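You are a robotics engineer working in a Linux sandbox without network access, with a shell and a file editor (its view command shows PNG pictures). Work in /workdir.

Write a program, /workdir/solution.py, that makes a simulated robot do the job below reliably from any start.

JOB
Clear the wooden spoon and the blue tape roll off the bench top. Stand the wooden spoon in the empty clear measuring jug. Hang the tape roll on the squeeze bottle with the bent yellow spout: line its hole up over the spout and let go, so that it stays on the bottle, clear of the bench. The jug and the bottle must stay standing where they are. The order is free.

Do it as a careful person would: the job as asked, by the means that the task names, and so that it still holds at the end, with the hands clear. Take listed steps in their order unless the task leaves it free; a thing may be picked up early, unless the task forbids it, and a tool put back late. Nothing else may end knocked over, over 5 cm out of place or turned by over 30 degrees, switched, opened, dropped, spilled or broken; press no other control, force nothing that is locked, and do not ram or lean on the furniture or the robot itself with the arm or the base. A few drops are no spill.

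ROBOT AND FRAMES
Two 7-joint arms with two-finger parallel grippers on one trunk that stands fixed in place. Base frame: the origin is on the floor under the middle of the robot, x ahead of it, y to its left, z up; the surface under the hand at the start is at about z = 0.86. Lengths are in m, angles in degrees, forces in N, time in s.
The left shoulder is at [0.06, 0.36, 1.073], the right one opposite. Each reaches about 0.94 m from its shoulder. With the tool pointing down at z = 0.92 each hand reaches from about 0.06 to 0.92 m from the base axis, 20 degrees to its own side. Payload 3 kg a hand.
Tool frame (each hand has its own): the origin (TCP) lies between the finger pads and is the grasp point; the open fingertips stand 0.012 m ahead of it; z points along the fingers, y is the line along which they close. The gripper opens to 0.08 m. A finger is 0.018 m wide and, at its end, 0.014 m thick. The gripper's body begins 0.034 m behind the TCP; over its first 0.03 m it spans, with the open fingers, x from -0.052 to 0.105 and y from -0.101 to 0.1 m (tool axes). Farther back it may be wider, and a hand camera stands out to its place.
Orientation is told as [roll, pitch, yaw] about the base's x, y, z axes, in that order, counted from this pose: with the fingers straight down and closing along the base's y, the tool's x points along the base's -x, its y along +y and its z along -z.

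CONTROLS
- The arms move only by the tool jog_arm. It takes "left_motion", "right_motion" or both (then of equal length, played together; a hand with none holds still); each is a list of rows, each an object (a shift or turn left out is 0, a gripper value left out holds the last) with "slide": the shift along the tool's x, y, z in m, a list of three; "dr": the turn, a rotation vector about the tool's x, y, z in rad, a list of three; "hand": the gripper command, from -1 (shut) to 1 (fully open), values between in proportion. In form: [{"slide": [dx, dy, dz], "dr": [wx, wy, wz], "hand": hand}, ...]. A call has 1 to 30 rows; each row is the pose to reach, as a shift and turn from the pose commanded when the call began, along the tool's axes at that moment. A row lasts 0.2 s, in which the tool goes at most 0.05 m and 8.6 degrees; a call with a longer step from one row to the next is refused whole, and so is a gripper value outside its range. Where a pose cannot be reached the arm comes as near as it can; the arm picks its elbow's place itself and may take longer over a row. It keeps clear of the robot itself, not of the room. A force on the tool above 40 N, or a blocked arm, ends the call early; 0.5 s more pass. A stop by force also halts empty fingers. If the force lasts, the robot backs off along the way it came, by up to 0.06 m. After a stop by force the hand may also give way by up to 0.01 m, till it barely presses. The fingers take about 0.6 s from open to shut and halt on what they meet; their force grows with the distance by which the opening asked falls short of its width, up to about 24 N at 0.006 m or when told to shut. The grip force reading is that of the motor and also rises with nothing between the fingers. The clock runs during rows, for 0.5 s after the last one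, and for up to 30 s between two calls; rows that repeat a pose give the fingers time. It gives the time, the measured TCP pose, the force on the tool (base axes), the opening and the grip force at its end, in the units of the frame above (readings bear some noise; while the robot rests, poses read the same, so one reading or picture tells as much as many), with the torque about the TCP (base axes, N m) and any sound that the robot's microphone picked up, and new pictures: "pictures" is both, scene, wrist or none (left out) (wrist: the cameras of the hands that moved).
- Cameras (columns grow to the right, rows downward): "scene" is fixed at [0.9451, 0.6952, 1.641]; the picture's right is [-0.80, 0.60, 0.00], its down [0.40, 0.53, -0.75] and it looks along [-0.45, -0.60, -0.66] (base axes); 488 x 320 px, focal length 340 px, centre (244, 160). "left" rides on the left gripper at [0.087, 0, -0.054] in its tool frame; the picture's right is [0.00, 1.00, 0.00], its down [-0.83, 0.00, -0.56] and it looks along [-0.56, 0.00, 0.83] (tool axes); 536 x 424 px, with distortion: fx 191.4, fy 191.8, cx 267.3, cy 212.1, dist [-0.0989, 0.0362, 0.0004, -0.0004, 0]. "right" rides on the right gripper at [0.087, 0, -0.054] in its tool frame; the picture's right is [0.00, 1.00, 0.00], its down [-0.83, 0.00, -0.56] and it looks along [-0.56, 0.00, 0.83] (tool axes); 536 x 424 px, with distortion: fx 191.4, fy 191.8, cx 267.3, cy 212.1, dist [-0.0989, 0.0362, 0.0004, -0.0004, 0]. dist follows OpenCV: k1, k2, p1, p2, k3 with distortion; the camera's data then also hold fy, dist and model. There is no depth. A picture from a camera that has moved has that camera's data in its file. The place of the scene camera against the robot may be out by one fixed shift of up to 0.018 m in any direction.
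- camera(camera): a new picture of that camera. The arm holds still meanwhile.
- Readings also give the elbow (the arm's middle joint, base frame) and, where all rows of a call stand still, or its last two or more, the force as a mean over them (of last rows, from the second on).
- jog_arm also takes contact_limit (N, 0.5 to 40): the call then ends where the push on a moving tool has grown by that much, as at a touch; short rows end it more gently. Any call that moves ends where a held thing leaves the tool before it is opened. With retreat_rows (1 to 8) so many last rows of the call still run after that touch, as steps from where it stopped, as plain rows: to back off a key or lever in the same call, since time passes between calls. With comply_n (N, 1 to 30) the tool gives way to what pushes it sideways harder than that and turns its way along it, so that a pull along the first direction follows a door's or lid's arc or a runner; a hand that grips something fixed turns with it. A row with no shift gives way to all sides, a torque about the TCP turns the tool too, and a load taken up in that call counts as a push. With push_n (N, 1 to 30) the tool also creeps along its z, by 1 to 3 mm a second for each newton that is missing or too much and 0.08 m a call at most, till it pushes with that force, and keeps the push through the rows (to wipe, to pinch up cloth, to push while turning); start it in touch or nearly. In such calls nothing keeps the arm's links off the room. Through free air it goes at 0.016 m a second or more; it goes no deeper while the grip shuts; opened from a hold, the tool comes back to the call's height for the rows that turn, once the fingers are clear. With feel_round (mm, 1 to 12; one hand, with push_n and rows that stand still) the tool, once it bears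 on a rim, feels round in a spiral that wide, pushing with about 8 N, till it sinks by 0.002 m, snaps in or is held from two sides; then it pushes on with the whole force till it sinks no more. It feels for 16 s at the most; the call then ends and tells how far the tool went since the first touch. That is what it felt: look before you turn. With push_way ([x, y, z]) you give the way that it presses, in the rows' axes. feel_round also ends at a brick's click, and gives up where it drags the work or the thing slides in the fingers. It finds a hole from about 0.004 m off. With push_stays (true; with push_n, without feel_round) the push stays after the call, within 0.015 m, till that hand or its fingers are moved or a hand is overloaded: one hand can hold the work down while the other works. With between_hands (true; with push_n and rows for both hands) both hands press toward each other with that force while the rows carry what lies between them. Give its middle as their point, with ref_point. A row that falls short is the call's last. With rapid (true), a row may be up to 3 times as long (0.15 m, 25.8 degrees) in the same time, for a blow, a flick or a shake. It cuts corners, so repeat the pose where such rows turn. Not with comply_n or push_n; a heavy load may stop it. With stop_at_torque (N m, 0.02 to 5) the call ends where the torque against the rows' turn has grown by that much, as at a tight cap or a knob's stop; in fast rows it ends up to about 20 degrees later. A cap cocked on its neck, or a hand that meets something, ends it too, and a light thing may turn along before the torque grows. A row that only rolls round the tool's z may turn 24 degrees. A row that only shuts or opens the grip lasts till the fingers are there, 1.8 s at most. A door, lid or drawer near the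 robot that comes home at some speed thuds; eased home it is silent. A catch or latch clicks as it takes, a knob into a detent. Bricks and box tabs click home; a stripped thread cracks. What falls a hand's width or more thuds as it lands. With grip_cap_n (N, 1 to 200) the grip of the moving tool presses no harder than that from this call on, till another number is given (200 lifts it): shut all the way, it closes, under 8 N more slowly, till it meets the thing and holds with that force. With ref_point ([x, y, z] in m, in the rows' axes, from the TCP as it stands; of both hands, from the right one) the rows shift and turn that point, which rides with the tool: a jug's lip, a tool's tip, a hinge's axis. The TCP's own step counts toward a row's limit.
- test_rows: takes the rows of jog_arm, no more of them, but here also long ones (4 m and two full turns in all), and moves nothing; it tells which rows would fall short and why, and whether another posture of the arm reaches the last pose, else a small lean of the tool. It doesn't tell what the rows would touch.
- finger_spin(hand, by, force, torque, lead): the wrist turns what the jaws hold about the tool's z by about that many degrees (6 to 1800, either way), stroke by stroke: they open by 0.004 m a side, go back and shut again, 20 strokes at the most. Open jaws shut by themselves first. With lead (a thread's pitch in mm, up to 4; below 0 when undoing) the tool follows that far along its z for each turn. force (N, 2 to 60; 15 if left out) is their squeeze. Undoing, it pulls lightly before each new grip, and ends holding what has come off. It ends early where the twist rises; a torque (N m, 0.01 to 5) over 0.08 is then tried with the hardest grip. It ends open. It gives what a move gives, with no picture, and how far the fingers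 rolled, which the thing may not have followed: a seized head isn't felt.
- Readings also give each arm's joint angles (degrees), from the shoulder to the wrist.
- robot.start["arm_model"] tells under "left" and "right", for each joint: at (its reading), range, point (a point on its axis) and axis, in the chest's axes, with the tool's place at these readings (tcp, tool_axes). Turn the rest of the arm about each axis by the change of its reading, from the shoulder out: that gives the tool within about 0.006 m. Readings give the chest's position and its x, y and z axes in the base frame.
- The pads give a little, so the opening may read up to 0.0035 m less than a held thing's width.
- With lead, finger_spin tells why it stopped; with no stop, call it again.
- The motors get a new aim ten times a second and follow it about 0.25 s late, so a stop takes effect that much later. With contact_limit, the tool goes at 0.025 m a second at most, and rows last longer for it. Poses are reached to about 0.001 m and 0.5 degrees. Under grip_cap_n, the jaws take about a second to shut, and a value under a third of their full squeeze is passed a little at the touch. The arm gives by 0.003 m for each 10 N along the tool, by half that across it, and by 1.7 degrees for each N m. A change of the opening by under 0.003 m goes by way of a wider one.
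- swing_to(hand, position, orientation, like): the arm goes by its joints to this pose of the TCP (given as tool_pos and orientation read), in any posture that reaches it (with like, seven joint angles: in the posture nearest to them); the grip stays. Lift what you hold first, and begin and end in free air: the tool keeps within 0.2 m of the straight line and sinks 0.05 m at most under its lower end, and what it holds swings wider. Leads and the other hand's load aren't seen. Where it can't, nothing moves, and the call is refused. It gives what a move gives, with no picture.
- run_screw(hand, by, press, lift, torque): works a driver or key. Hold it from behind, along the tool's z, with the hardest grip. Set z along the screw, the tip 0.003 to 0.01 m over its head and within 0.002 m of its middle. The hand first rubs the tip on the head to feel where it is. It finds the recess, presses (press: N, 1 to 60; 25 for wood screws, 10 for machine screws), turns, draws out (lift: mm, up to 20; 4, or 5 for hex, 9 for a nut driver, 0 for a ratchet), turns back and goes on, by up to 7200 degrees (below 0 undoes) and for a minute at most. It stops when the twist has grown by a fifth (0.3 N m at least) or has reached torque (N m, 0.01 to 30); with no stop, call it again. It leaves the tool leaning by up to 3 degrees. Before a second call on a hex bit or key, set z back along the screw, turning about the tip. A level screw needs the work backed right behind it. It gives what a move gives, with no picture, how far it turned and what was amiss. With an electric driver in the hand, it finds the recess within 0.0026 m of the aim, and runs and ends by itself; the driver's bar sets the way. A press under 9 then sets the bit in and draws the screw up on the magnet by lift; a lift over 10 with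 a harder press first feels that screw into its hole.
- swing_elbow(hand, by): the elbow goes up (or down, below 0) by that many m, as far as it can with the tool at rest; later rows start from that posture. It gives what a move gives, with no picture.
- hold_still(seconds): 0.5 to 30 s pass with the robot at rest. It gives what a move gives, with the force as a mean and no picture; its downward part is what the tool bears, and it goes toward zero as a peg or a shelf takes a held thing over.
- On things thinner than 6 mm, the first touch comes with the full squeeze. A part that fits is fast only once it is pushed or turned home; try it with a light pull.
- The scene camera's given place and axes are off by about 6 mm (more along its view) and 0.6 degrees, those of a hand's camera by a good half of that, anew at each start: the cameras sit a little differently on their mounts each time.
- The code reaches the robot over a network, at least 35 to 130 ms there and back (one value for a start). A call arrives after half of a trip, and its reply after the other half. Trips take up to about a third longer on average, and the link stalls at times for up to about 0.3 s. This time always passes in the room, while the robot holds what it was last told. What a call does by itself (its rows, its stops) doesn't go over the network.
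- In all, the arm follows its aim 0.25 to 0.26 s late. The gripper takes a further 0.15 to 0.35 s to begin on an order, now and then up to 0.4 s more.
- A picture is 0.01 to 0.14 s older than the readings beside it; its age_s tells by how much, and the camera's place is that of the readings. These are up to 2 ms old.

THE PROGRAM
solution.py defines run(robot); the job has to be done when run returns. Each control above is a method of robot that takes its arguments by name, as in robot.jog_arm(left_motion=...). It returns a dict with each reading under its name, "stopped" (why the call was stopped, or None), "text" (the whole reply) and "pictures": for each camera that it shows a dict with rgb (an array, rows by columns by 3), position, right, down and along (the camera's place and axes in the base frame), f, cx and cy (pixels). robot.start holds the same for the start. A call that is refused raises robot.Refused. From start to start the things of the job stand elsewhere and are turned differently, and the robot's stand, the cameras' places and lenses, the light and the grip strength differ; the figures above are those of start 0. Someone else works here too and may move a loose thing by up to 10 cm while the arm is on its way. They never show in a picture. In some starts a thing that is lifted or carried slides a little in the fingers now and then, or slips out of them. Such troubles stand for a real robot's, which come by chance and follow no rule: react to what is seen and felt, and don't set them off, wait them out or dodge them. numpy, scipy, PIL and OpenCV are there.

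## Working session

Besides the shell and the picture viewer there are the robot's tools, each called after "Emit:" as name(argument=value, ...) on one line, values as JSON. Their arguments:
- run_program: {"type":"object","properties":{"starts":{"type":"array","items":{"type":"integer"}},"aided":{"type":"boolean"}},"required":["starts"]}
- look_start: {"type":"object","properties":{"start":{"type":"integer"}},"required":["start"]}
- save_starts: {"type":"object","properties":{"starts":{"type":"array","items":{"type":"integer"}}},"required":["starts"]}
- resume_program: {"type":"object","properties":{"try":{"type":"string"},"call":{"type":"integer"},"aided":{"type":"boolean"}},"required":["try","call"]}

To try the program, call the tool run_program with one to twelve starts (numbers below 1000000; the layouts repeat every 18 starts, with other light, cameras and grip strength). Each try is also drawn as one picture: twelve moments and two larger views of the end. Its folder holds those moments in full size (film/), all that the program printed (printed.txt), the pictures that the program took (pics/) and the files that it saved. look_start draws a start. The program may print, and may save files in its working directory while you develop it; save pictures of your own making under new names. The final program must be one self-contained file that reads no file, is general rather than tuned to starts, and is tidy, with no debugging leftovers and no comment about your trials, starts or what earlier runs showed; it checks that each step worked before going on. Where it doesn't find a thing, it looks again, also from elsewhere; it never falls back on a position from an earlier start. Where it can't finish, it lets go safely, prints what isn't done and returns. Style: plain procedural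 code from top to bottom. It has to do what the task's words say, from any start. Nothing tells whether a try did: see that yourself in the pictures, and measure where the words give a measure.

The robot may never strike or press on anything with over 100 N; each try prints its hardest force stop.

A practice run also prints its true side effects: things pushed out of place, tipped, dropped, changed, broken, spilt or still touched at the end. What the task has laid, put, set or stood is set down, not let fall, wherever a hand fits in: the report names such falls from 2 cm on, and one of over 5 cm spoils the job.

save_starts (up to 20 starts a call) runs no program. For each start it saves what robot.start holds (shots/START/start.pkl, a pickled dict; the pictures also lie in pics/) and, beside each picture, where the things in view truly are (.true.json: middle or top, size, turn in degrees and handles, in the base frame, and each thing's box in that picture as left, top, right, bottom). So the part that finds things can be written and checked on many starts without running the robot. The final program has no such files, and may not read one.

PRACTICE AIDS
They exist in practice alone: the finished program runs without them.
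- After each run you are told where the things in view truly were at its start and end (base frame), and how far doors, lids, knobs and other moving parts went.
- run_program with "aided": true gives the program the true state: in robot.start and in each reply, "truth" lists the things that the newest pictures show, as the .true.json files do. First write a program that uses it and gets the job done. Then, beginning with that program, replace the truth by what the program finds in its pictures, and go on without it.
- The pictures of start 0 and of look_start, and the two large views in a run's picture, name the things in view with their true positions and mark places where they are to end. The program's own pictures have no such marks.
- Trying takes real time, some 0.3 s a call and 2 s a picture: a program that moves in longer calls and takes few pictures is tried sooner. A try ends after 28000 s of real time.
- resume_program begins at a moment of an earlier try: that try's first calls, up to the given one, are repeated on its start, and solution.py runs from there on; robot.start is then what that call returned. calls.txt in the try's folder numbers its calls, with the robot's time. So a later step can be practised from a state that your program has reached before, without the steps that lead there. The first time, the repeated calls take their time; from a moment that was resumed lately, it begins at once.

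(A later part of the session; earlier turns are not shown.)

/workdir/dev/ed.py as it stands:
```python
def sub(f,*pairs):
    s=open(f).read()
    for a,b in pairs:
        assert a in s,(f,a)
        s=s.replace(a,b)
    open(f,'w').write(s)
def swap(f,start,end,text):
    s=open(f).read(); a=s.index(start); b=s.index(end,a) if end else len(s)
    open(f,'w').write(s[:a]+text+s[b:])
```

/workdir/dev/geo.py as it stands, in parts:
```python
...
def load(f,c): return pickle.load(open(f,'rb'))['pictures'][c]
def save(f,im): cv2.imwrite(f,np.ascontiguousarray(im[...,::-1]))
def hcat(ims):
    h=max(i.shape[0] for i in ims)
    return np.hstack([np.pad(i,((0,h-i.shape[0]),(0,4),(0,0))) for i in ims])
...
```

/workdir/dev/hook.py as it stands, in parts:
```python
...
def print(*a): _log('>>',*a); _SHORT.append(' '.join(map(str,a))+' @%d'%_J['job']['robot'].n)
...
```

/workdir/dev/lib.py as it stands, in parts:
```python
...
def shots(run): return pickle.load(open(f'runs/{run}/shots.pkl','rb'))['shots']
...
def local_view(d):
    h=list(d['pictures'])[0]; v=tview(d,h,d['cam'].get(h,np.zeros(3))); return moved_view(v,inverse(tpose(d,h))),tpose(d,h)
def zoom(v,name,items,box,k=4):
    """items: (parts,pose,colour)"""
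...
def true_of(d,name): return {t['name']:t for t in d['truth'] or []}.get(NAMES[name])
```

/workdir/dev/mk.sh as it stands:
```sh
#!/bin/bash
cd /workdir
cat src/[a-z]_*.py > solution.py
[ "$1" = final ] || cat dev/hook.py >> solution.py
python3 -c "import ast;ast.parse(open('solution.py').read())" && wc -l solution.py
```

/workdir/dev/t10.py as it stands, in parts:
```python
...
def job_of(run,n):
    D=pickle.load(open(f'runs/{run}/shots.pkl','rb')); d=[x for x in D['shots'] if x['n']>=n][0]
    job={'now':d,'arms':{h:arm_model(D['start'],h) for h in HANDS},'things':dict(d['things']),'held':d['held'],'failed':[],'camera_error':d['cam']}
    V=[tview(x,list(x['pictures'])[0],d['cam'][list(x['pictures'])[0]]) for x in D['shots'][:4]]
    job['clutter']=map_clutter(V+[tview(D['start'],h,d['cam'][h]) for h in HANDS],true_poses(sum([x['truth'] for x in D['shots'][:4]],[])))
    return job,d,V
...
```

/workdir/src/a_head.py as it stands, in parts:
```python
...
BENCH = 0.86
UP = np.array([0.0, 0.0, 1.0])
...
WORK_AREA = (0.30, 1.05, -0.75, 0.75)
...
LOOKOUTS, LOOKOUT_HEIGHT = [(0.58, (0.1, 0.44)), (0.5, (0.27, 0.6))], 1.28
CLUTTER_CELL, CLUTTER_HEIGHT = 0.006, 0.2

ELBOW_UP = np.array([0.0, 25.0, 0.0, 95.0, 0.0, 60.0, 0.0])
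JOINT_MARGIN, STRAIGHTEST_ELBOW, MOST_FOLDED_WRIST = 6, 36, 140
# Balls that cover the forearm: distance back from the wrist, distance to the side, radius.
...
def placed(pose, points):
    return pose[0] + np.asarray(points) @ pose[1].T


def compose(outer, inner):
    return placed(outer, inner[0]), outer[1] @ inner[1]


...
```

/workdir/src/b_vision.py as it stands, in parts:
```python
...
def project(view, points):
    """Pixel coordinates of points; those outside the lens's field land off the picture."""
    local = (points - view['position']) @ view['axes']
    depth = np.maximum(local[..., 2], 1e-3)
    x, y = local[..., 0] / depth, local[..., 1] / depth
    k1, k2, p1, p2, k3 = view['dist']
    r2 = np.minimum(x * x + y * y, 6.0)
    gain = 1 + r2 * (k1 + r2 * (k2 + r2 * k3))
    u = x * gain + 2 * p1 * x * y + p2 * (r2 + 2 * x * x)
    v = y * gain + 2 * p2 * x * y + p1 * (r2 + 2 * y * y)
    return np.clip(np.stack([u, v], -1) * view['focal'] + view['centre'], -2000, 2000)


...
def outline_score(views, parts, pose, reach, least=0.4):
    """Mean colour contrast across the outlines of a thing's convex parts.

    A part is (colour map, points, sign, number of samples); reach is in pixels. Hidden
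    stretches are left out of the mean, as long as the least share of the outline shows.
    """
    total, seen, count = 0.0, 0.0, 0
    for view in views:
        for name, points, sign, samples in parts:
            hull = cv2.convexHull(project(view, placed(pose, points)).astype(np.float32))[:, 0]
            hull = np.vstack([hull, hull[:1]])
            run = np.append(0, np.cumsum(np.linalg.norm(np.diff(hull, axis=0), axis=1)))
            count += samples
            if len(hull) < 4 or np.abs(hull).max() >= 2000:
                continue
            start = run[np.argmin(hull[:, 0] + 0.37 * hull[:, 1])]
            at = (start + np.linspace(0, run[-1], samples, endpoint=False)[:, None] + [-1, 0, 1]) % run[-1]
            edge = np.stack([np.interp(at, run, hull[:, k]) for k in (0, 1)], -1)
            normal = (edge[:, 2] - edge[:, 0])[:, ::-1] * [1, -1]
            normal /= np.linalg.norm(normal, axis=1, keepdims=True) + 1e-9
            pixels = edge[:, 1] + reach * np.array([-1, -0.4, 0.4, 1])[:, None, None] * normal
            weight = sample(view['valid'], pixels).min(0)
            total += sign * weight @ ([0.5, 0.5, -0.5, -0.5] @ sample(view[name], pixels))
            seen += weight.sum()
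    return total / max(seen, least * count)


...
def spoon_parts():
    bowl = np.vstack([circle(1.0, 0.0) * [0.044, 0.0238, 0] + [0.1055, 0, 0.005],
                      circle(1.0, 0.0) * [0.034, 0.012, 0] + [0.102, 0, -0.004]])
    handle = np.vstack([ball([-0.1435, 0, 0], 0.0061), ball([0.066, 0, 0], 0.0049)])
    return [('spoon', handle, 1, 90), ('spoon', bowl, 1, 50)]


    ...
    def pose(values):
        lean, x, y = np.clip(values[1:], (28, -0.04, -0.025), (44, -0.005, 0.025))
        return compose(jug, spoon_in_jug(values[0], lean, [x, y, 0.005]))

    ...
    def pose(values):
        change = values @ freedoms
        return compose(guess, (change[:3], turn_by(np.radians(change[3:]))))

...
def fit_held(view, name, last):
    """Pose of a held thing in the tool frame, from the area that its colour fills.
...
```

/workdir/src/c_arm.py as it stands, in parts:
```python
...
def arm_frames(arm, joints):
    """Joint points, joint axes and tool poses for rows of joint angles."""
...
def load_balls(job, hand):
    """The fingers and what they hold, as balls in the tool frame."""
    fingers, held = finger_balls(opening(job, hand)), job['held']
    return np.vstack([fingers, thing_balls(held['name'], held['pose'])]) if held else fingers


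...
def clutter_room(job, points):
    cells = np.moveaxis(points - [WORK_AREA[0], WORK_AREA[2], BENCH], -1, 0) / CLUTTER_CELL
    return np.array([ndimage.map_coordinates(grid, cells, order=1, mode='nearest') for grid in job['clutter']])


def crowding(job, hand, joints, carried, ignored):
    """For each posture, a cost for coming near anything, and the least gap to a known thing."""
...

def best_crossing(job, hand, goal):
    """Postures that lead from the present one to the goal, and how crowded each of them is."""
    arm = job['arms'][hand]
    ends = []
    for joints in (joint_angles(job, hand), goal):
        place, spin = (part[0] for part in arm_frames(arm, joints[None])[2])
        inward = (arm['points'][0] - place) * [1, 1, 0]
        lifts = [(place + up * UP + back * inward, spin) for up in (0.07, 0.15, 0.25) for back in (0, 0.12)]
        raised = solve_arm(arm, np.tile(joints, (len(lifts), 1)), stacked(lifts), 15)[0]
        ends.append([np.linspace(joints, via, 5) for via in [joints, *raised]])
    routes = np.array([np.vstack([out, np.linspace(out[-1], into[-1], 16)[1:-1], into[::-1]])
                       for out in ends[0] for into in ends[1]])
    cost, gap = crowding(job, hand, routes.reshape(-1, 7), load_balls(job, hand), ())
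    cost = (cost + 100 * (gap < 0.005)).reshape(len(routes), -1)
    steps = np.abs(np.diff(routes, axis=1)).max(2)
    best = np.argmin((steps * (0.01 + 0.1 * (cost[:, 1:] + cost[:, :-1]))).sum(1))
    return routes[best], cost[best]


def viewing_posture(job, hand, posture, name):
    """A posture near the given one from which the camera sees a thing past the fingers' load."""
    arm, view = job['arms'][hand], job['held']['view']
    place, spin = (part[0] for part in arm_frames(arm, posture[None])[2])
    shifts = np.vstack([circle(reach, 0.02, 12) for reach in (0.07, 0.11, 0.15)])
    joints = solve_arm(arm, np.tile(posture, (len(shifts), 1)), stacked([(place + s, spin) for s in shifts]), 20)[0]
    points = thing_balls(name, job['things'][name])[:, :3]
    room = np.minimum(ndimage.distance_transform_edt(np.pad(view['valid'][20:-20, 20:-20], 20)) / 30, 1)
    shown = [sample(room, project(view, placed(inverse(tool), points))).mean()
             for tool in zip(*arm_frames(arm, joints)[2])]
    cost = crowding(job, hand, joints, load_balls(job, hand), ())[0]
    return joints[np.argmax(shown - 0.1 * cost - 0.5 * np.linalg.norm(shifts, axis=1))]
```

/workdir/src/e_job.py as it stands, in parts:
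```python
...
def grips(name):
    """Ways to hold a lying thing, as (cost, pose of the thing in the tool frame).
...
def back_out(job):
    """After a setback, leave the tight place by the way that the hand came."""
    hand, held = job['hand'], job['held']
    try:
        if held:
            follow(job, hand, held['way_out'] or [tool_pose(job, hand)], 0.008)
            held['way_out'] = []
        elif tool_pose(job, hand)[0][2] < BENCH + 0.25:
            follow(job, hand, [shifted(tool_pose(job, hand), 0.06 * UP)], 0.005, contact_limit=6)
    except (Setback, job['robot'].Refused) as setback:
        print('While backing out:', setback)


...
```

Emit:
run_program(starts=[55,51], aided=true)

```text
start 55: the program ran to its end; ended at 710 s after 302 calls; force stops 0; side effects: none; picture: runs/019_start55/film.png
truly, at the start (base frame, m): wooden spoon middle [0.783, -0.043, 0.868], turned -97.0 degrees; cloudy jug top [0.607, -0.212, 0.864], turned 15.0 degrees; masking tape roll middle [0.611, 0.215, 0.869], turned -138.0 degrees; wash bottle middle [0.779, 0.188, 0.965], turned -121.0 degrees; cloudy measuring jug middle [0.594, -0.215, 0.915], turned 15.0 degrees
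truly, at the end (base frame, m): wooden spoon middle [0.596, -0.265, 0.982], turned 75.0 degrees; cloudy jug top [0.607, -0.212, 0.864], turned 15.0 degrees; masking tape roll middle [0.616, 0.02, 0.869], turned -138.0 degrees; wash bottle middle [0.779, 0.188, 0.965], turned -121.0 degrees
truly, parts that move: upright clamp handle slides from 0 (shut) to -43 (open) mm: 0 at the start, 0 to 0 on the way, 0 at the end; upright clamp screw turns from 0 (shut) to 3700 (open) degrees: 7.3 at the start, 7.3 to 7.3 on the way, 7.3 at the end; upper belt switch turns from -50 (shut) to 50 (open) degrees: 0 at the start, 0 to 0 on the way, 0 at the end; lower belt switch turns from -50 (shut) to 50 (open) degrees: 0 at the start, 0 to 0 on the way, 0 at the end; belt speed switch turns from -45 (shut) to 45 (open) degrees: -45 at the start, -45 to -45 on the way, -45 at the end; upright clamp pad slides from -58 (shut) to 42 (open) mm: 0.1 at the start, 0.1 to 0.1 on the way, 0.1 at the end; middle clamp screw turns from 0 (shut) to 3700 (open) degrees: 7.3 at the start, 7.3 to 7.3 on the way, 7.3 at the end; right clamp screw turns from 0 (shut) to 3700 (open) degrees: 7.3 at the start, 7.3 to 7.3 on the way, 7.3 at the end
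Setback: the spoon has left its place @32
Setback: the spoon has been moved @36
While backing out: the right hand ended 0.006 m and 0 degrees short of its aim @37
Setback: the spoon is not in the fingers @46
Setback: forced @72
Setback: the spoon is not in the fingers @74
Setback: the tape is not in the fingers @97
Setback: the tape has shifted in the fingers @128
Setback: the tape has shifted in the fingers @139
Setback: the tape has shifted in the fingers @150
Setback: the spoon is not in the fingers @181
While backing out: the right hand ended 0.060 m and 0 degrees short of its aim @182
Setback: the tape has shifted in the fingers @250
Setback: the tape has shifted in the fingers @261
Setback: the tape has shifted in the fingers @272
Setback: the tape has shifted in the fingers @283
Done: the spoon is at the jug. @302
Not done: the tape is not seen at the bottle. @302

start 51: the program ran to its end; ended at 519 s after 233 calls; force stops 0; side effects: none; picture: runs/019_start51/film.png
truly, at the start (base frame, m): wooden spoon middle [0.61, 0.002, 0.868], turned -33.0 degrees; cloudy jug top [0.574, -0.263, 0.864], turned -70.0 degrees; masking tape roll middle [0.808, 0.465, 0.869], turned -53.0 degrees; wash bottle middle [0.598, 0.268, 0.965], turned -154.0 degrees; cloudy measuring jug middle [0.569, -0.251, 0.915], turned -70.0 degrees
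truly, at the end (base frame, m): wooden spoon middle [0.624, -0.286, 0.982], turned 154.0 degrees; masking tape roll middle [0.607, 0.463, 0.869], turned -50.0 degrees; wash bottle middle [0.598, 0.268, 0.965], turned -154.0 degrees
truly, parts that move: upright clamp handle slides from 0 (shut) to -43 (open) mm: 0 at the start, 0 to 0 on the way, 0 at the end; upright clamp screw turns from 0 (shut) to 3700 (open) degrees: 7.3 at the start, 7.3 to 7.3 on the way, 7.3 at the end; upright clamp pad slides from -58 (shut) to 42 (open) mm: 0.1 at the start, 0.1 to 0.1 on the way, 0.1 at the end; dispenser trigger turns from 0 (shut) to 8 (open) degrees: -0 at the start, -0 to -0 on the way, -0 at the end; upper belt switch turns from -50 (shut) to 50 (open) degrees: 0 at the start, 0 to 0 on the way, 0 at the end; lower belt switch turns from -50 (shut) to 50 (open) degrees: 0 at the start, 0 to 0 on the way, 0 at the end; belt speed switch turns from -45 (shut) to 45 (open) degrees: -45 at the start, -45 to -45 on the way, -45 at the end; middle clamp screw turns from 0 (shut) to 3700 (open) degrees: 7.3 at the start, 7.3 to 7.3 on the way, 7.3 at the end
Setback: forced @36
Setback: the tape has shifted in the fingers @108
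Setback: the tape has shifted in the fingers @119
Setback: the tape has shifted in the fingers @130
Setback: the tape has shifted in the fingers @141
Setback: the tape has shifted in the fingers @179
Setback: the tape has shifted in the fingers @190
Setback: the tape has shifted in the fingers @201
Setback: the tape has shifted in the fingers @212
Done: the spoon is at the jug. @233
Not done: the tape is not seen at the bottle. @233
```

```bash
cd /workdir && grep -v "held tape\|locate jug\|locate bottle\|locate tape" runs/019_start55/log.txt | cut -c1-130 | head -75; awk '($1>=28&&$1<=47)||($1>=68&&$1<=75)||($1>=173&&$1<=184)' runs/019_start55/all.txt | cut -c1-120
```

```text
  locate spoon [ 0.783 -0.042  0.866] 0.7
  locate spoon [ 0.782 -0.045  0.866] 0.7
plan spoon right style 8 path 0 [ 35.  59. -24.  46.  26.  75. 113.] t 50.5
  swing 29 1.2s [-1. -0.  2.  0. -2. -1.  1.] [ 0.  -0.3 -0.3]
  refit 30 spoon s0.66 [3.3 4.5] -0.1 err [3 3 0]
  refit 32 spoon s0.00 [-1.4 -0.1] 3.8 err [ 76 -19   0]
>> Setback: the spoon has left its place
plan spoon right style 8 path 0 [ 35.  62. -28.  41.  31.  78. 113.] t 79.9
  refit 36 spoon s0.00 [ 0.7 -0.8] 4.4 err [ 78 -20   0]
  refit 36 spoon s0.54 [-0.3 -7.1] 1.4 err [3 2 0]
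  refit 36 spoon s0.42 [-0.9  4.3] 1.6 err [12 67  0]
  locate spoon [ 0.711 -0.019  0.866] 0.54
>> Setback: the spoon has been moved
>> While backing out: the right hand ended 0.006 m and 0 degrees short of its aim
plan spoon right style 8 path 0 [ 50.  45. -31.  74.  29.  64. 113.] t 86.7
  refit 41 spoon s0.51 [-0.2  0.8] -0.2 err [3 2 0]
  refit 43 spoon s0.35 [ 2.6 11.6] 0.2 err [ 6 14  0]
STOP 46 105.4 stopped in row 8 (right hand): the held thing left the tool; the commanded pose is now the measured one
>> Setback: the spoon is not in the fingers
  locate spoon [ 0.712 -0.02   0.866] 0.7 0.07
plan spoon left style 6 path 0 [ 22.  41.   6.  75.   4.  62. -75.] t 139.6
  refit 63 spoon s0.58 [2.  0.2] 0.3 err [2 2 0]
  refit 65 spoon s0.46 [0.9 5.4] 0.2 err [2 7 0]
  held spoon s0.90 [-22.    1.1  12.4] turn [-0.1 -1.3 -0.5] w 0.0103 err [2 1 0]
place 20 [  47.   34.   -2.   79.  -14.   14. -163.]
  held spoon s1.06 [-14.3   0.1  15.4] turn [0.1 8.3 0.3] w 0.0103 err [ 2 -3  7]
  refit 72 jug s0.74 [ 1.  -2.5] -0.0 err [ 1 -3 -1]
>> Setback: forced
STOP 74 178.8 stopped in row 18 (left hand): the held thing left the tool; the commanded pose is now the measured one
>> Setback: the spoon is not in the fingers
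  locate spoon [ 0.686 -0.006  0.866] 0.65 0.03
plan tape left style 8 path 11 [ 11.  22.   9. 102.  -2.  76.   6.] t 212.6
  swing 91 1.3s [-0.  0.  0. -0.  0.  0.  0.] [ 0.3 -0.3  0.3]
  refit 92 tape s0.96 [-0.8 -0.4] 0.0 err [-1  1  0]
  refit 94 tape s0.95 [ 0.1 -0.1] 0.0 err [-1  1  0]
STOP 97 235.3 stopped in row 8 (left hand): the held thing left the tool; the commanded pose is now the measured one
>> Setback: the tape is not in the fingers
  locate spoon [ 0.686 -0.006  0.866] 0.65 0.14
plan tape left style 6 path 23 [  1.   5.   9. 136.   3.  19.  -8.] t 267.9
  refit 114 tape s0.96 [ 0.3 -0.7] 0.0 err [1 1 0]
  refit 116 tape s0.89 [-0.6 -0.1] 0.0 err [0 1 0]
place 1 [ 5. 25.  3. 77.  3. 72. 48.]
  refit 122 bottle s0.58 [ 0.8 -1. ] 0.9 err [ 0  0 -1]
place 0 [10. 28. -1. 70.  1. 81. 70.]
  refit 124 bottle s0.49 [0.7 0.7] 2.0 err [ 0  1 -1]
  refit 126 bottle s0.42 [ 0.1 -0.8] -1.8 err [ 0 -1 -1]
>> Setback: the tape has shifted in the fingers
place 1 [ 4. 26.  3. 75.  4. 73. 48.]
  refit 133 bottle s0.55 [0.1 0. ] -0.9 err [ 0  0 -1]
place 1 [ 4. 26.  4. 75.  4. 74. 47.]
  refit 135 bottle s0.49 [ 0.2 -0.3] 5.0 err [-1  1 -1]
  refit 137 bottle s0.48 [-0.2 -1.2] 9.5 err [-2  0 -1]
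>> Setback: the tape has shifted in the fingers
place 0 [ 9. 29. -0. 69.  2. 82. 68.]
  refit 144 bottle s0.52 [0.  0.1] 0.5 err [ 0  0 -1]
place 0 [ 9. 29. -0. 70.  2. 82. 69.]
  refit 146 bottle s0.49 [0.4 0.3] 1.8 err [ 0  1 -1]
  refit 148 bottle s0.42 [ 0.1 -0.2] -0.5 err [ 0  0 -1]
>> Setback: the tape has shifted in the fingers
STOP 154 368.2 stopped in row 22 (left hand): the force on the tool changed by as much as was asked; the commanded pose now lies o
  locate spoon [ 0.686 -0.006  0.866] 0.66 0.12
plan spoon right style 6 path 0 [  27.   49.    2.   58.    0.   81. -167.] t 400.5
  swing 173 1.1s [-1. -0.  2.  0. -1.  0.  1.] [-0.1 -0.2  0.5]
  refit 174 spoon s0.62 [6.7 0.5] 0.1 err [6 1 0]
  refit 176 spoon s0.50 [ 1.3 -0. ] 0.0 err [7 1 0]
  held spoon s0.93 [-14.4   0.4  11.5] turn [-0.   0.9 -0.2] w 0.0107 err [16  3  0]
place 16 [ 33.  15.  -9.  92. -37. 106. -51.]
>> Setback: the spoon is not in the fingers
STOP 182 433.7 stopped in row 1 (right hand): the held thing left the tool; the commanded pose is now the measured one
>> While backing out: the right hand ended 0.060 m and 0 degrees short of its aim
  locate spoon [ 0.71  -0.014  0.866] 0.64 0.09
plan spoon right style 24 path 0 [  27.   45.    1.   65.    2.   77. -159.] t 466.1
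  refit 200 spoon s0.65 [7.6 0.1] -0.2 err [7 0 0]
  refit 202 spoon s0.57 [ 1.5 -0.1] 0.2 err [8 0 0]
  held spoon s0.29 [6.4 0.8 7.3] turn [-0.  -4.2 -0.4] w 0.0102 err [ 5  0 -1]
28 t71.0 r 17 [0.7852, -0.0196, 0.964] [0.1, 6.0, -97.0] F[0.9, 0.3, 0.6] w0.0401 g0.1 0
31 t76.0 r 15 [0.7881, -0.0155, 0.9048] [0.1, 6.0, -97.0] F[-0.6, 0.1, 0.7] w0.0401 g0.3 0
33 t79.9 r 16 [0.7889, -0.0149, 0.9642] [0.1, 6.0, -97.0] F[0.5, -0.2, 0.0] w0.0401 g0.1 0
34 t81.7 r 2 [0.7889, -0.0149, 0.9643] [0.1, 6.0, -97.0] F[0.8, 0.2, 0.0] w0.0401 g0.1 0
35 t83.2 r 4 [0.788, -0.0147, 0.9649] [0.1, 6.0, -97.0] F[0.1, -0.5, -0.4] w0.0401 g0.1 0
37 t86.7 r 15 [0.786, -0.0175, 1.0195] [0.1, 6.0, -97.0] F[0.3, 0.0, -0.2] w0.0401 g0.1 0
38 t88.5 r 2 [0.7858, -0.0174, 1.0195] [0.1, 6.0, -97.0] F[0.2, -0.1, 0.1] w0.0401 g0.1 0
39 t90.5 r 7 [0.7765, -0.0049, 1.0308] [0.5, 4.8, -96.0] F[0.6, -0.1, 0.7] w0.0401 g0.1 0
40 t94.4 r 16 [0.7144, 0.0049, 0.9636] [0.1, 5.6, -98.3] F[-0.5, 0.0, 0.8] w0.0401 g0.1 0
42 t98.1 r 15 [0.7153, 0.0066, 0.9044] [0.1, 6.1, -98.7] F[-0.4, -0.2, 0.3] w0.0401 g0.0 0
44 t101.7 r 14 [0.716, 0.0056, 0.8746] [0.0, 6.1, -99.2] F[-0.2, 0.7, 0.5] w0.0401 g0.0 0
45 t103.3 r 2 [0.716, 0.0056, 0.8746] [0.0, 6.1, -99.2] F[-0.2, 0.8, 0.5] w0.0107 g34.9 0
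46 t105.4 r 9 [0.7135, 0.006, 0.9503] [0.1, 6.1, -98.7] F[-0.5, -0.4, 0.5] w0.0 g27.2 0
47 t109.0 r 15 [0.7127, 0.006, 1.0098] [0.0, 6.1, -98.7] F[-0.1, 0.8, 0.8] w0.0 g27.4 0
68 t162.6 l 9 [0.7177, 0.0063, 0.964] [0.1, -7.9, -99.9] F[-0.2, 0.1, -0.8] w0.0103 g35.0 0
70 t167.8 l 21 [0.6667, -0.0105, 1.1884] [20.4, 0.5, -139.1] F[-0.1, 0.5, 0.3] w0.0103 g35.1 0
71 t172.6 l 21 [0.6528, -0.0971, 1.1788] [-0.7, 53.1, 139.6] F[0.7, 0.5, -0.6] w0.0103 g34.8 0
73 t174.2 l 4 [0.6529, -0.0969, 1.1787] [-0.7, 53.1, 139.6] F[0.7, -0.3, -0.1] w0.0103 g34.9 0
74 t178.8 l 18 [0.6548, 0.0176, 1.079] [20.4, 11.4, -147.8] F[-0.2, -0.3, 0.3] w0.0 g27.6 0
75 t182.6 l 16 [0.6549, 0.0177, 1.139] [20.4, 11.4, -147.8] F[-0.1, -1.1, -0.4] w0.0 g27.0 0
175 t420.9 r 16 [0.7173, 0.0013, 0.9047] [0.0, -8.1, -164.3] F[0.3, 0.3, -0.2] w0.0401 g0.1 0
177 t424.6 r 14 [0.7175, 0.0007, 0.8743] [0.0, -8.1, -164.3] F[-0.3, 0.7, 0.1] w0.0401 g0.1 0
178 t426.0 r 2 [0.7173, 0.0007, 0.8742] [0.2, -7.7, -164.4] F[-0.3, 0.4, 0.3] w0.0107 g35.6 0
179 t428.6 r 10 [0.7177, 0.001, 0.9645] [0.0, -8.1, -164.3] F[-0.1, -0.4, 0.0] w0.0107 g34.8 0
181 t432.9 r 17 [0.7063, -0.006, 1.0289] [0.0, -8.1, -164.8] F[0.1, -0.1, 0.5] w0.0001 g27.6 0
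182 t433.7 r 16 [0.7063, -0.0061, 1.0288] [0.0, -8.1, -164.8] F[-0.5, -0.5, 0.2] w0.0001 g26.8 0
183 t434.7 l 2 [0.3488, 0.6203, 1.2715] [0.2, 0.1, 0.0] F[-0.3, -0.3, 0.6] w0.0801 g0.1 0
184 t438.8 r 17 [0.6459, -0.4239, 1.2119] [3.9, -0.3, 97.6] F[0.4, -0.5, -0.1] w0.0001 g26.9 0
```

```bash
cd /workdir && cat > dev/t24.py <<'E'
from t10 import *
def one(run):
    D=pickle.load(open(f'runs/{run}/shots.pkl','rb'))['shots']; job,_,_=job_of(run,18); out={}
    F=job['clutter'][1][:,:,1]; slot=WORK_AREA[0]+CLUTTER_CELL*np.median([np.argmax(F[70:,j]<0)+70 for j in range(115,135)]); edge=slot-0.33
    for a,b in zip(D,D[1:]):
        if a['held'] and b['held']:
            h=a['held']['hand']; job.update(now=a,held=b['held'],things=dict(a['things']))
            q=np.array(b[h+'_joint angles'])
            route=best_crossing(job,h,q)[0] if b['n']-a['n']>2 or a['held']['way_out']==[] and np.abs(q-a[h+'_joint angles']).max()>25 else np.linspace(a[h+'_joint angles'],q,6)
            P,R=arm_frames(job['arms'][h],route)[2]; C=P+R@b['held']['pose'][0]
            o=out.setdefault(a['held']['name'],[]); o.append(C)
    s=run+' edge %.2f'%edge
    for n,C in out.items():
        C=np.vstack(C); s+='  %s: x-edge %.2f..%.2f zmax %.2f'%(n,C[:,0].min()-edge,C[:,0].max()-edge,C[:,2].max()-BENCH)
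    return s
import multiprocessing as mp
print('\n'.join(mp.Pool(2).map(one,[r[5:] for r in sorted(glob.glob('runs/01[78]*'))]+sys.argv[1:],1)))
E
time OMP_NUM_THREADS=1 python3 dev/t24.py 014_start0 014_start3 014_start4 015_start2 015_start6 016_start8
```

```text
017_start10 edge 0.50  spoon: x-edge 0.09..0.17 zmax 0.29  tape: x-edge 0.19..0.34 zmax 0.44
017_start11 edge 0.46  spoon: x-edge 0.05..0.23 zmax 0.35  tape: x-edge 0.10..0.28 zmax 0.44
017_start13 edge 0.50  spoon: x-edge 0.08..0.18 zmax 0.30  tape: x-edge 0.07..0.38 zmax 0.44
017_start15 edge 0.46  spoon: x-edge 0.00..0.15 zmax 0.29  tape: x-edge 0.09..0.34 zmax 0.44
017_start16 edge 0.50  spoon: x-edge 0.07..0.19 zmax 0.34  tape: x-edge 0.09..0.36 zmax 0.42
017_start7 edge 0.51  spoon: x-edge 0.08..0.22 zmax 0.30  tape: x-edge 0.20..0.36 zmax 0.29
018_start12 edge 0.46  spoon: x-edge -0.04..0.20 zmax 0.29  tape: x-edge 0.03..0.25 zmax 0.44
018_start14 edge 0.41  spoon: x-edge 0.12..0.28 zmax 0.44  tape: x-edge 0.03..0.26 zmax 0.44
018_start16 edge 0.50  spoon: x-edge 0.11..0.20 zmax 0.29  tape: x-edge 0.15..0.36 zmax 0.35
018_start17 edge 0.46  spoon: x-edge 0.06..0.20 zmax 0.30  tape: x-edge 0.03..0.23 zmax 0.44
018_start37 edge 0.52  spoon: x-edge 0.05..0.24 zmax 0.35  tape: x-edge 0.09..0.28 zmax 0.29
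018_start41 edge 0.47  spoon: x-edge 0.15..0.23 zmax 0.36  tape: x-edge 0.06..0.27 zmax 0.44
018_start43 edge 0.51  spoon: x-edge 0.07..0.23 zmax 0.29  tape: x-edge 0.14..0.36 zmax 0.43
018_start45 edge 0.46  spoon: x-edge -0.06..0.20 zmax 0.30  tape: x-edge 0.18..0.26 zmax 0.43
014_start0 edge 0.46  spoon: x-edge 0.06..0.14 zmax 0.29  tape: x-edge 0.04..0.19 zmax 0.44
014_start3 edge 0.46  spoon: x-edge 0.06..0.17 zmax 0.30  tape: x-edge 0.11..0.23 zmax 0.44
014_start4 edge 0.50  spoon: x-edge 0.08..0.21 zmax 0.35  tape: x-edge -0.02..0.11 zmax 0.44
015_start2 edge 0.39  spoon: x-edge 0.03..0.28 zmax 0.52  tape: x-edge 0.14..0.36 zmax 0.44
015_start6 edge 0.46  spoon: x-edge 0.00..0.17 zmax 0.30  tape: x-edge 0.19..0.36 zmax 0.44
016_start8 edge 0.42  spoon: x-edge 0.14..0.22 zmax 0.29  tape: x-edge 0.08..0.26 zmax 0.44
real	0m18.268s
user	0m32.147s
sys	0m2.111s
```

```bash
cd /workdir && cat > /tmp/e11.py <<'E'
exec(open('dev/ed.py').read())
sub('src/c_arm.py',
("""def best_crossing(""",'''def carrying_cost(job, hand, joints):
    """For each posture, a cost for holding the load high, out over the bench's edge or over clutter."""
    held = job['held']
    if not held:
        return np.zeros(len(joints))
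    places, spins = arm_frames(job['arms'][hand], joints)[2]
    x, y, z = (places + spins @ held['pose'][0]).T
    nearest = min(pose[0][0] for pose in (held['lay'], *job['things'].values()))
    room = clutter_room(job, np.column_stack([x, y, np.full(len(z), BENCH)]))[1]
    return z - BENCH + 10 * np.maximum(nearest + 0.02 - x, 0) + 10 * np.maximum(0.05 - room, 0)


def best_crossing('''),
("""    steps = np.abs(np.diff(routes, axis=1)).max(2)
    best = np.argmin((steps * (0.01 + 0.1 * (cost[:, 1:] + cost[:, :-1]))).sum(1))
""","""    toll = 0.05 + cost + carrying_cost(job, hand, routes.reshape(-1, 7)).reshape(len(routes), -1)
    steps = np.abs(np.diff(routes, axis=1)).max(2)
    best = np.argmin((steps * (toll[:, 1:] + toll[:, :-1])).sum(1))
"""),
("""    cost = crowding(job, hand, joints, load_balls(job, hand), ())[0]
""","""    cost = crowding(job, hand, joints, load_balls(job, hand), ())[0] + 3 * carrying_cost(job, hand, joints)
"""))
sub('src/e_job.py',("0.06 * UP)], 0.005, contact_limit=6)","0.06 * UP)], 0.005, slack=0.03, contact_limit=6)"))
E
python3 /tmp/e11.py; sed -i "s/job.update(now=a,held=b\['held'\],things=dict(a\['things'\]))/job.update(now=a,held=b['held'],things=dict(a['things']))/" dev/t24.py; OMP_NUM_THREADS=1 python3 dev/t24.py 014_start0 014_start4 015_start2; cat > dev/t25.py <<'E'
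from lib import *
ims=[]
for d in shots('019_start55'):
    if 203<d['n']<220 and d['held']:
        v,T=local_view(d); print(d['n'],fit_held(v,'spoon',d['held']['pose'])[1]); ims.append(zoom(v,'rgb',[(spoon_parts(),d['held']['pose'],(255,0,0))],(0,536,0,424),1))
save('pics/st2.png',hcat(ims[:3]))
E
python3 dev/t25.py; grep -A14 "style 24" runs/019_start55/log.txt | cut -c1-110
```

```text
206 0.2855650789378703
210 0.7206092235406567
212 0.9484226052082619
214 0.9595285302328499
216 0.9697098017912892
plan spoon right style 24 path 0 [  27.   45.    1.   65.    2.   77. -159.] t 466.1
  refit 200 spoon s0.65 [7.6 0.1] -0.2 err [7 0 0]
  refit 202 spoon s0.57 [ 1.5 -0.1] 0.2 err [8 0 0]
  held spoon s0.29 [6.4 0.8 7.3] turn [-0.  -4.2 -0.4] w 0.0102 err [ 5  0 -1]
place 16 [ 36.  19. -11.  91. -39. 108. -50.]
  held spoon s0.72 [-6.8 -1.  10.8] turn [-0.   4.7 -0. ] w 0.0103 err [ 1  2 -7]
  refit 210 jug s0.57 [ 1.3 -1.7] 0.0 err [ 1 -2 -1]
place 16 [ 34.  16. -10.  92. -37. 106. -51.]
  held spoon s0.95 [-6.4 -0.4 11.6] turn [-0.   0.4 -0.1] w 0.0103 err [ 1  2 -8]
  held spoon s0.96 [-6.2 -0.5 11.6] turn [-0.  -0.  -0.1] w 0.0103 err [ 0  1 -8]
  held spoon s0.97 [-6.2 -0.6 11.6] turn [-0. -0. -0.] w 0.0103 err [ 0  1 -8]
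  locate jug [ 0.607 -0.211  0.86 ] 0.31
  locate bottle [0.771 0.177 0.86 ] 0.52
  locate spoon [ 0.596 -0.27   0.985] 0.33 0.72
  locate tape [0.615 0.217 0.869] 0.95 0.09multiprocessing.pool.RemoteTraceback: 
"""
Traceback (most recent call last):
  File "/workdir/dev/t24.py", line 9, in one
    route=best_crossing(job,h,q)[0] if b['n']-a['n']>2 or a['held']['way_out']==[] and np.abs(q-a[h+'_joint angles']).max()>25 else np.linspace(a[h+'_joint angles'],q,6)
          ~~~~~~~~~~~~~^^^^^^^^^
  File "<string>", line 727, in best_crossing
  File "<string>", line 708, in carrying_cost
KeyError: 'lay'
"""

The above exception was the direct cause of the following exception:

Traceback (most recent call last):
  File "/workdir/dev/t24.py", line 17, in <module>
    print('\n'.join(mp.Pool(2).map(one,[r[5:] for r in sorted(glob.glob('runs/01[78]*'))]+sys.argv[1:],1)))
                    ~~~~~~~~~~~~~~^^^^^^^^^^^^^^^^^^^^^^^^^^^^^^^^^^^^^^^^^^^^^^^^^^^^^^^^^^^^^^^^^^^^^^^
KeyError: 'lay'
```

View /workdir/pics/st2.png

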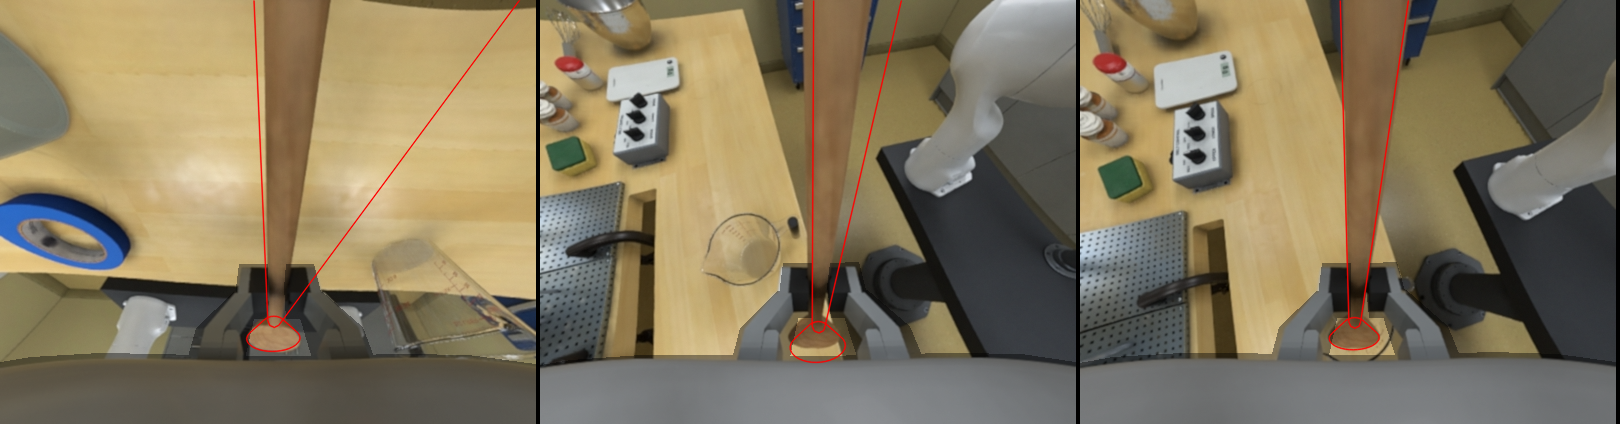

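```bash
cd /workdir && cat > /tmp/e12.py <<'E'
exec(open('dev/ed.py').read())
sub('src/b_vision.py',
("""    return np.clip(np.stack([u, v], -1) * view['focal'] + view['centre'], -2000, 2000)
""","""    offset = np.stack([u, v], -1) * view['focal']
    return view['centre'] + offset / np.maximum(np.linalg.norm(offset, axis=-1, keepdims=True) / FAR_OFF, 1)
"""),
("np.abs(hull).max() >= 2000:","np.abs(hull).max() > FAR_OFF / 2:"))
sub('src/a_head.py',("CLUTTER_CELL, CLUTTER_HEIGHT = 0.006, 0.2\n","CLUTTER_CELL, CLUTTER_HEIGHT = 0.006, 0.2\n# Points beside or behind a camera are drawn this many pixels from the middle of its picture.\nFAR_OFF = 4000\n"))
E
python3 /tmp/e12.py; cat > dev/t25.py <<'E'
from lib import *
ims=[]; last=grips('spoon')[24][1]
for d in shots('019_start55'):
    if 203<d['n']<220 and d['held']:
        v,T=local_view(d); last,s=fit_held(v,'spoon',last); print(d['n'],s,1000*(placed(compose(T,last),[0,0,.002])-true_of(d,'spoon')['centre'])); ims.append(zoom(v,'rgb',[(spoon_parts(),last,(255,0,0))],(0,536,0,424),1))
save('pics/st2.png',hcat(ims[:3]))
E
python3 dev/t25.py; OMP_NUM_THREADS=1 python3 dev/t24.py
```

```text
206 0.9667113777323866 [ 3.967 -0.646 -0.397]
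210 0.9636035640524192 [ 0.815 -1.107  4.919]
212 0.9638205472391361 [ 0.371 -0.49   4.056]
214 0.9608063495957486 [ 0.07  -1.265  3.733]
216 0.9708744931935822 [-0.259 -1.507  3.96 ]
017_start10 edge 0.50  spoon: x-edge 0.09..0.17 zmax 0.29  tape: x-edge 0.19..0.34 zmax 0.44
017_start11 edge 0.46  spoon: x-edge 0.08..0.23 zmax 0.44  tape: x-edge 0.10..0.28 zmax 0.44
017_start13 edge 0.50  spoon: x-edge 0.08..0.18 zmax 0.30  tape: x-edge 0.07..0.38 zmax 0.44
017_start15 edge 0.46  spoon: x-edge 0.00..0.15 zmax 0.29  tape: x-edge 0.11..0.34 zmax 0.43
017_start16 edge 0.50  spoon: x-edge 0.12..0.19 zmax 0.30  tape: x-edge 0.10..0.37 zmax 0.36
017_start7 edge 0.51  spoon: x-edge 0.08..0.22 zmax 0.30  tape: x-edge 0.20..0.36 zmax 0.29
018_start12 edge 0.46  spoon: x-edge -0.04..0.20 zmax 0.29  tape: x-edge 0.04..0.25 zmax 0.44
018_start14 edge 0.41  spoon: x-edge 0.12..0.28 zmax 0.36  tape: x-edge 0.03..0.26 zmax 0.28
018_start16 edge 0.50  spoon: x-edge 0.11..0.20 zmax 0.29  tape: x-edge 0.17..0.36 zmax 0.35
018_start17 edge 0.46  spoon: x-edge 0.06..0.20 zmax 0.30  tape: x-edge 0.03..0.23 zmax 0.44
018_start37 edge 0.52  spoon: x-edge 0.05..0.24 zmax 0.35  tape: x-edge 0.09..0.28 zmax 0.29
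018_start41 edge 0.47  spoon: x-edge 0.15..0.23 zmax 0.29  tape: x-edge 0.12..0.27 zmax 0.44
018_start43 edge 0.51  spoon: x-edge 0.07..0.23 zmax 0.29  tape: x-edge 0.15..0.36 zmax 0.35
018_start45 edge 0.46  spoon: x-edge -0.06..0.20 zmax 0.30  tape: x-edge 0.18..0.25 zmax 0.43
```

View /workdir/pics/st2.png

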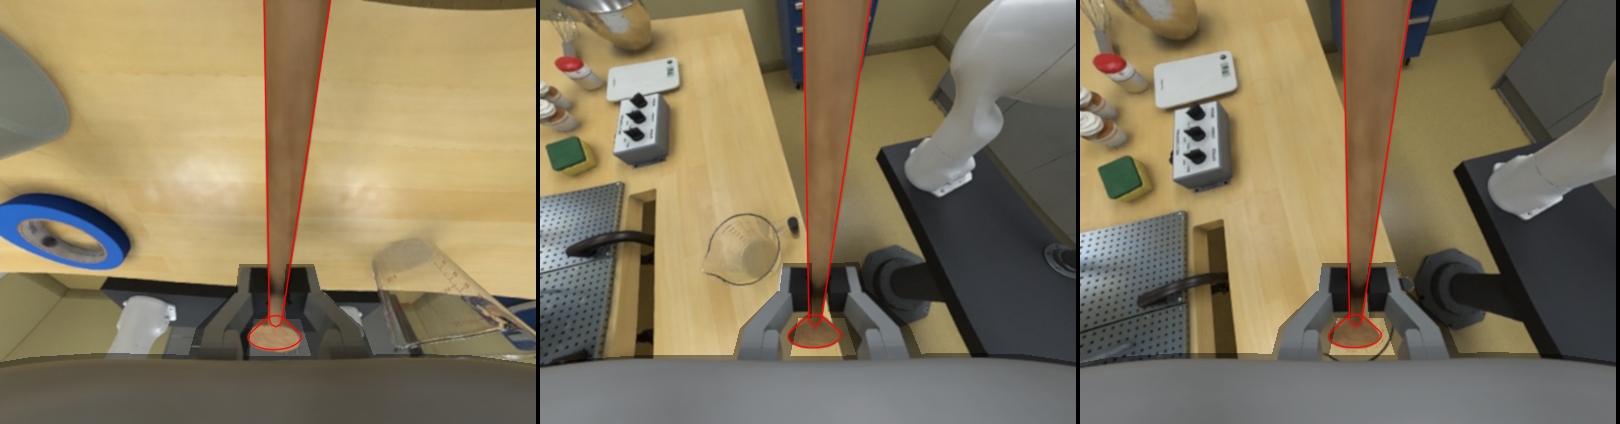

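```bash
cd /workdir && cat > dev/t26.py <<'E'
from t10 import *
for run in sys.argv[1:]:
  D=pickle.load(open(f'runs/{run}/shots.pkl','rb'))['shots']; job,_,_=job_of(run,18)
  for a,b in zip(D,D[1:]):
    if a['held'] and b['held'] and a['held']['name']=='tape':
        h=a['held']['hand']; job.update(now=a,held=b['held'],things=dict(a['things'])); q=np.array(b[h+'_joint angles'])
        route,c=best_crossing(job,h,q); P,R=arm_frames(job['arms'][h],route)[2]; C=P+R@b['held']['pose'][0]
        print(run,route[0].round(),route[-1].round(),job['things']['bottle'][0]); k=[0,2,4,7,10,13,16,19,21,23]
        print(C[k].T); print(c[k]); print(carrying_cost(job,h,route)[k]); break
E
python3 dev/t26.py 018_start17 017_start11
```

```text
018_start17 [-22.  15.  13. 123.   1.  23. -12.] [  -3.  -13.   17.  120.    5.   72. -110.] [0.578 0.265 0.86 ]
[[0.685 0.691 0.685 0.646 0.603 0.562 0.524 0.492 0.492 0.492]
 [0.415 0.418 0.415 0.363 0.324 0.295 0.273 0.256 0.256 0.256]
 [0.96  1.034 1.11  1.114 1.119 1.127 1.136 1.145 1.145 1.145]]
[0.    0.    0.    0.    0.013 0.14  0.    0.    0.    0.   ]
[0.1   0.174 0.25  0.254 0.259 0.267 0.453 0.791 0.791 0.791]
017_start11 [-12.  10.  -2. 119.   1.  71.   0.] [ -2.  15.  16.  87.  -5.  79. -75.] [0.73  0.233 0.86 ]
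[[0.553 0.553 0.553 0.58  0.601 0.616 0.627 0.636 0.636 0.636]
 [0.431 0.431 0.431 0.39  0.348 0.306 0.266 0.227 0.227 0.227]
 [0.957 0.957 0.957 0.993 1.03  1.068 1.106 1.146 1.146 1.146]]
[0. 0. 0. 0. 0. 0. 0. 0. 0. 0.]
[0.157 0.157 0.157 0.133 0.17  0.208 0.246 0.286 0.286 0.286]
```

```bash
cd /workdir && bash dev/mk.sh && rm -rf src_bak_b && cp -r src src_bak_b
```

```text
1264 solution.py
```

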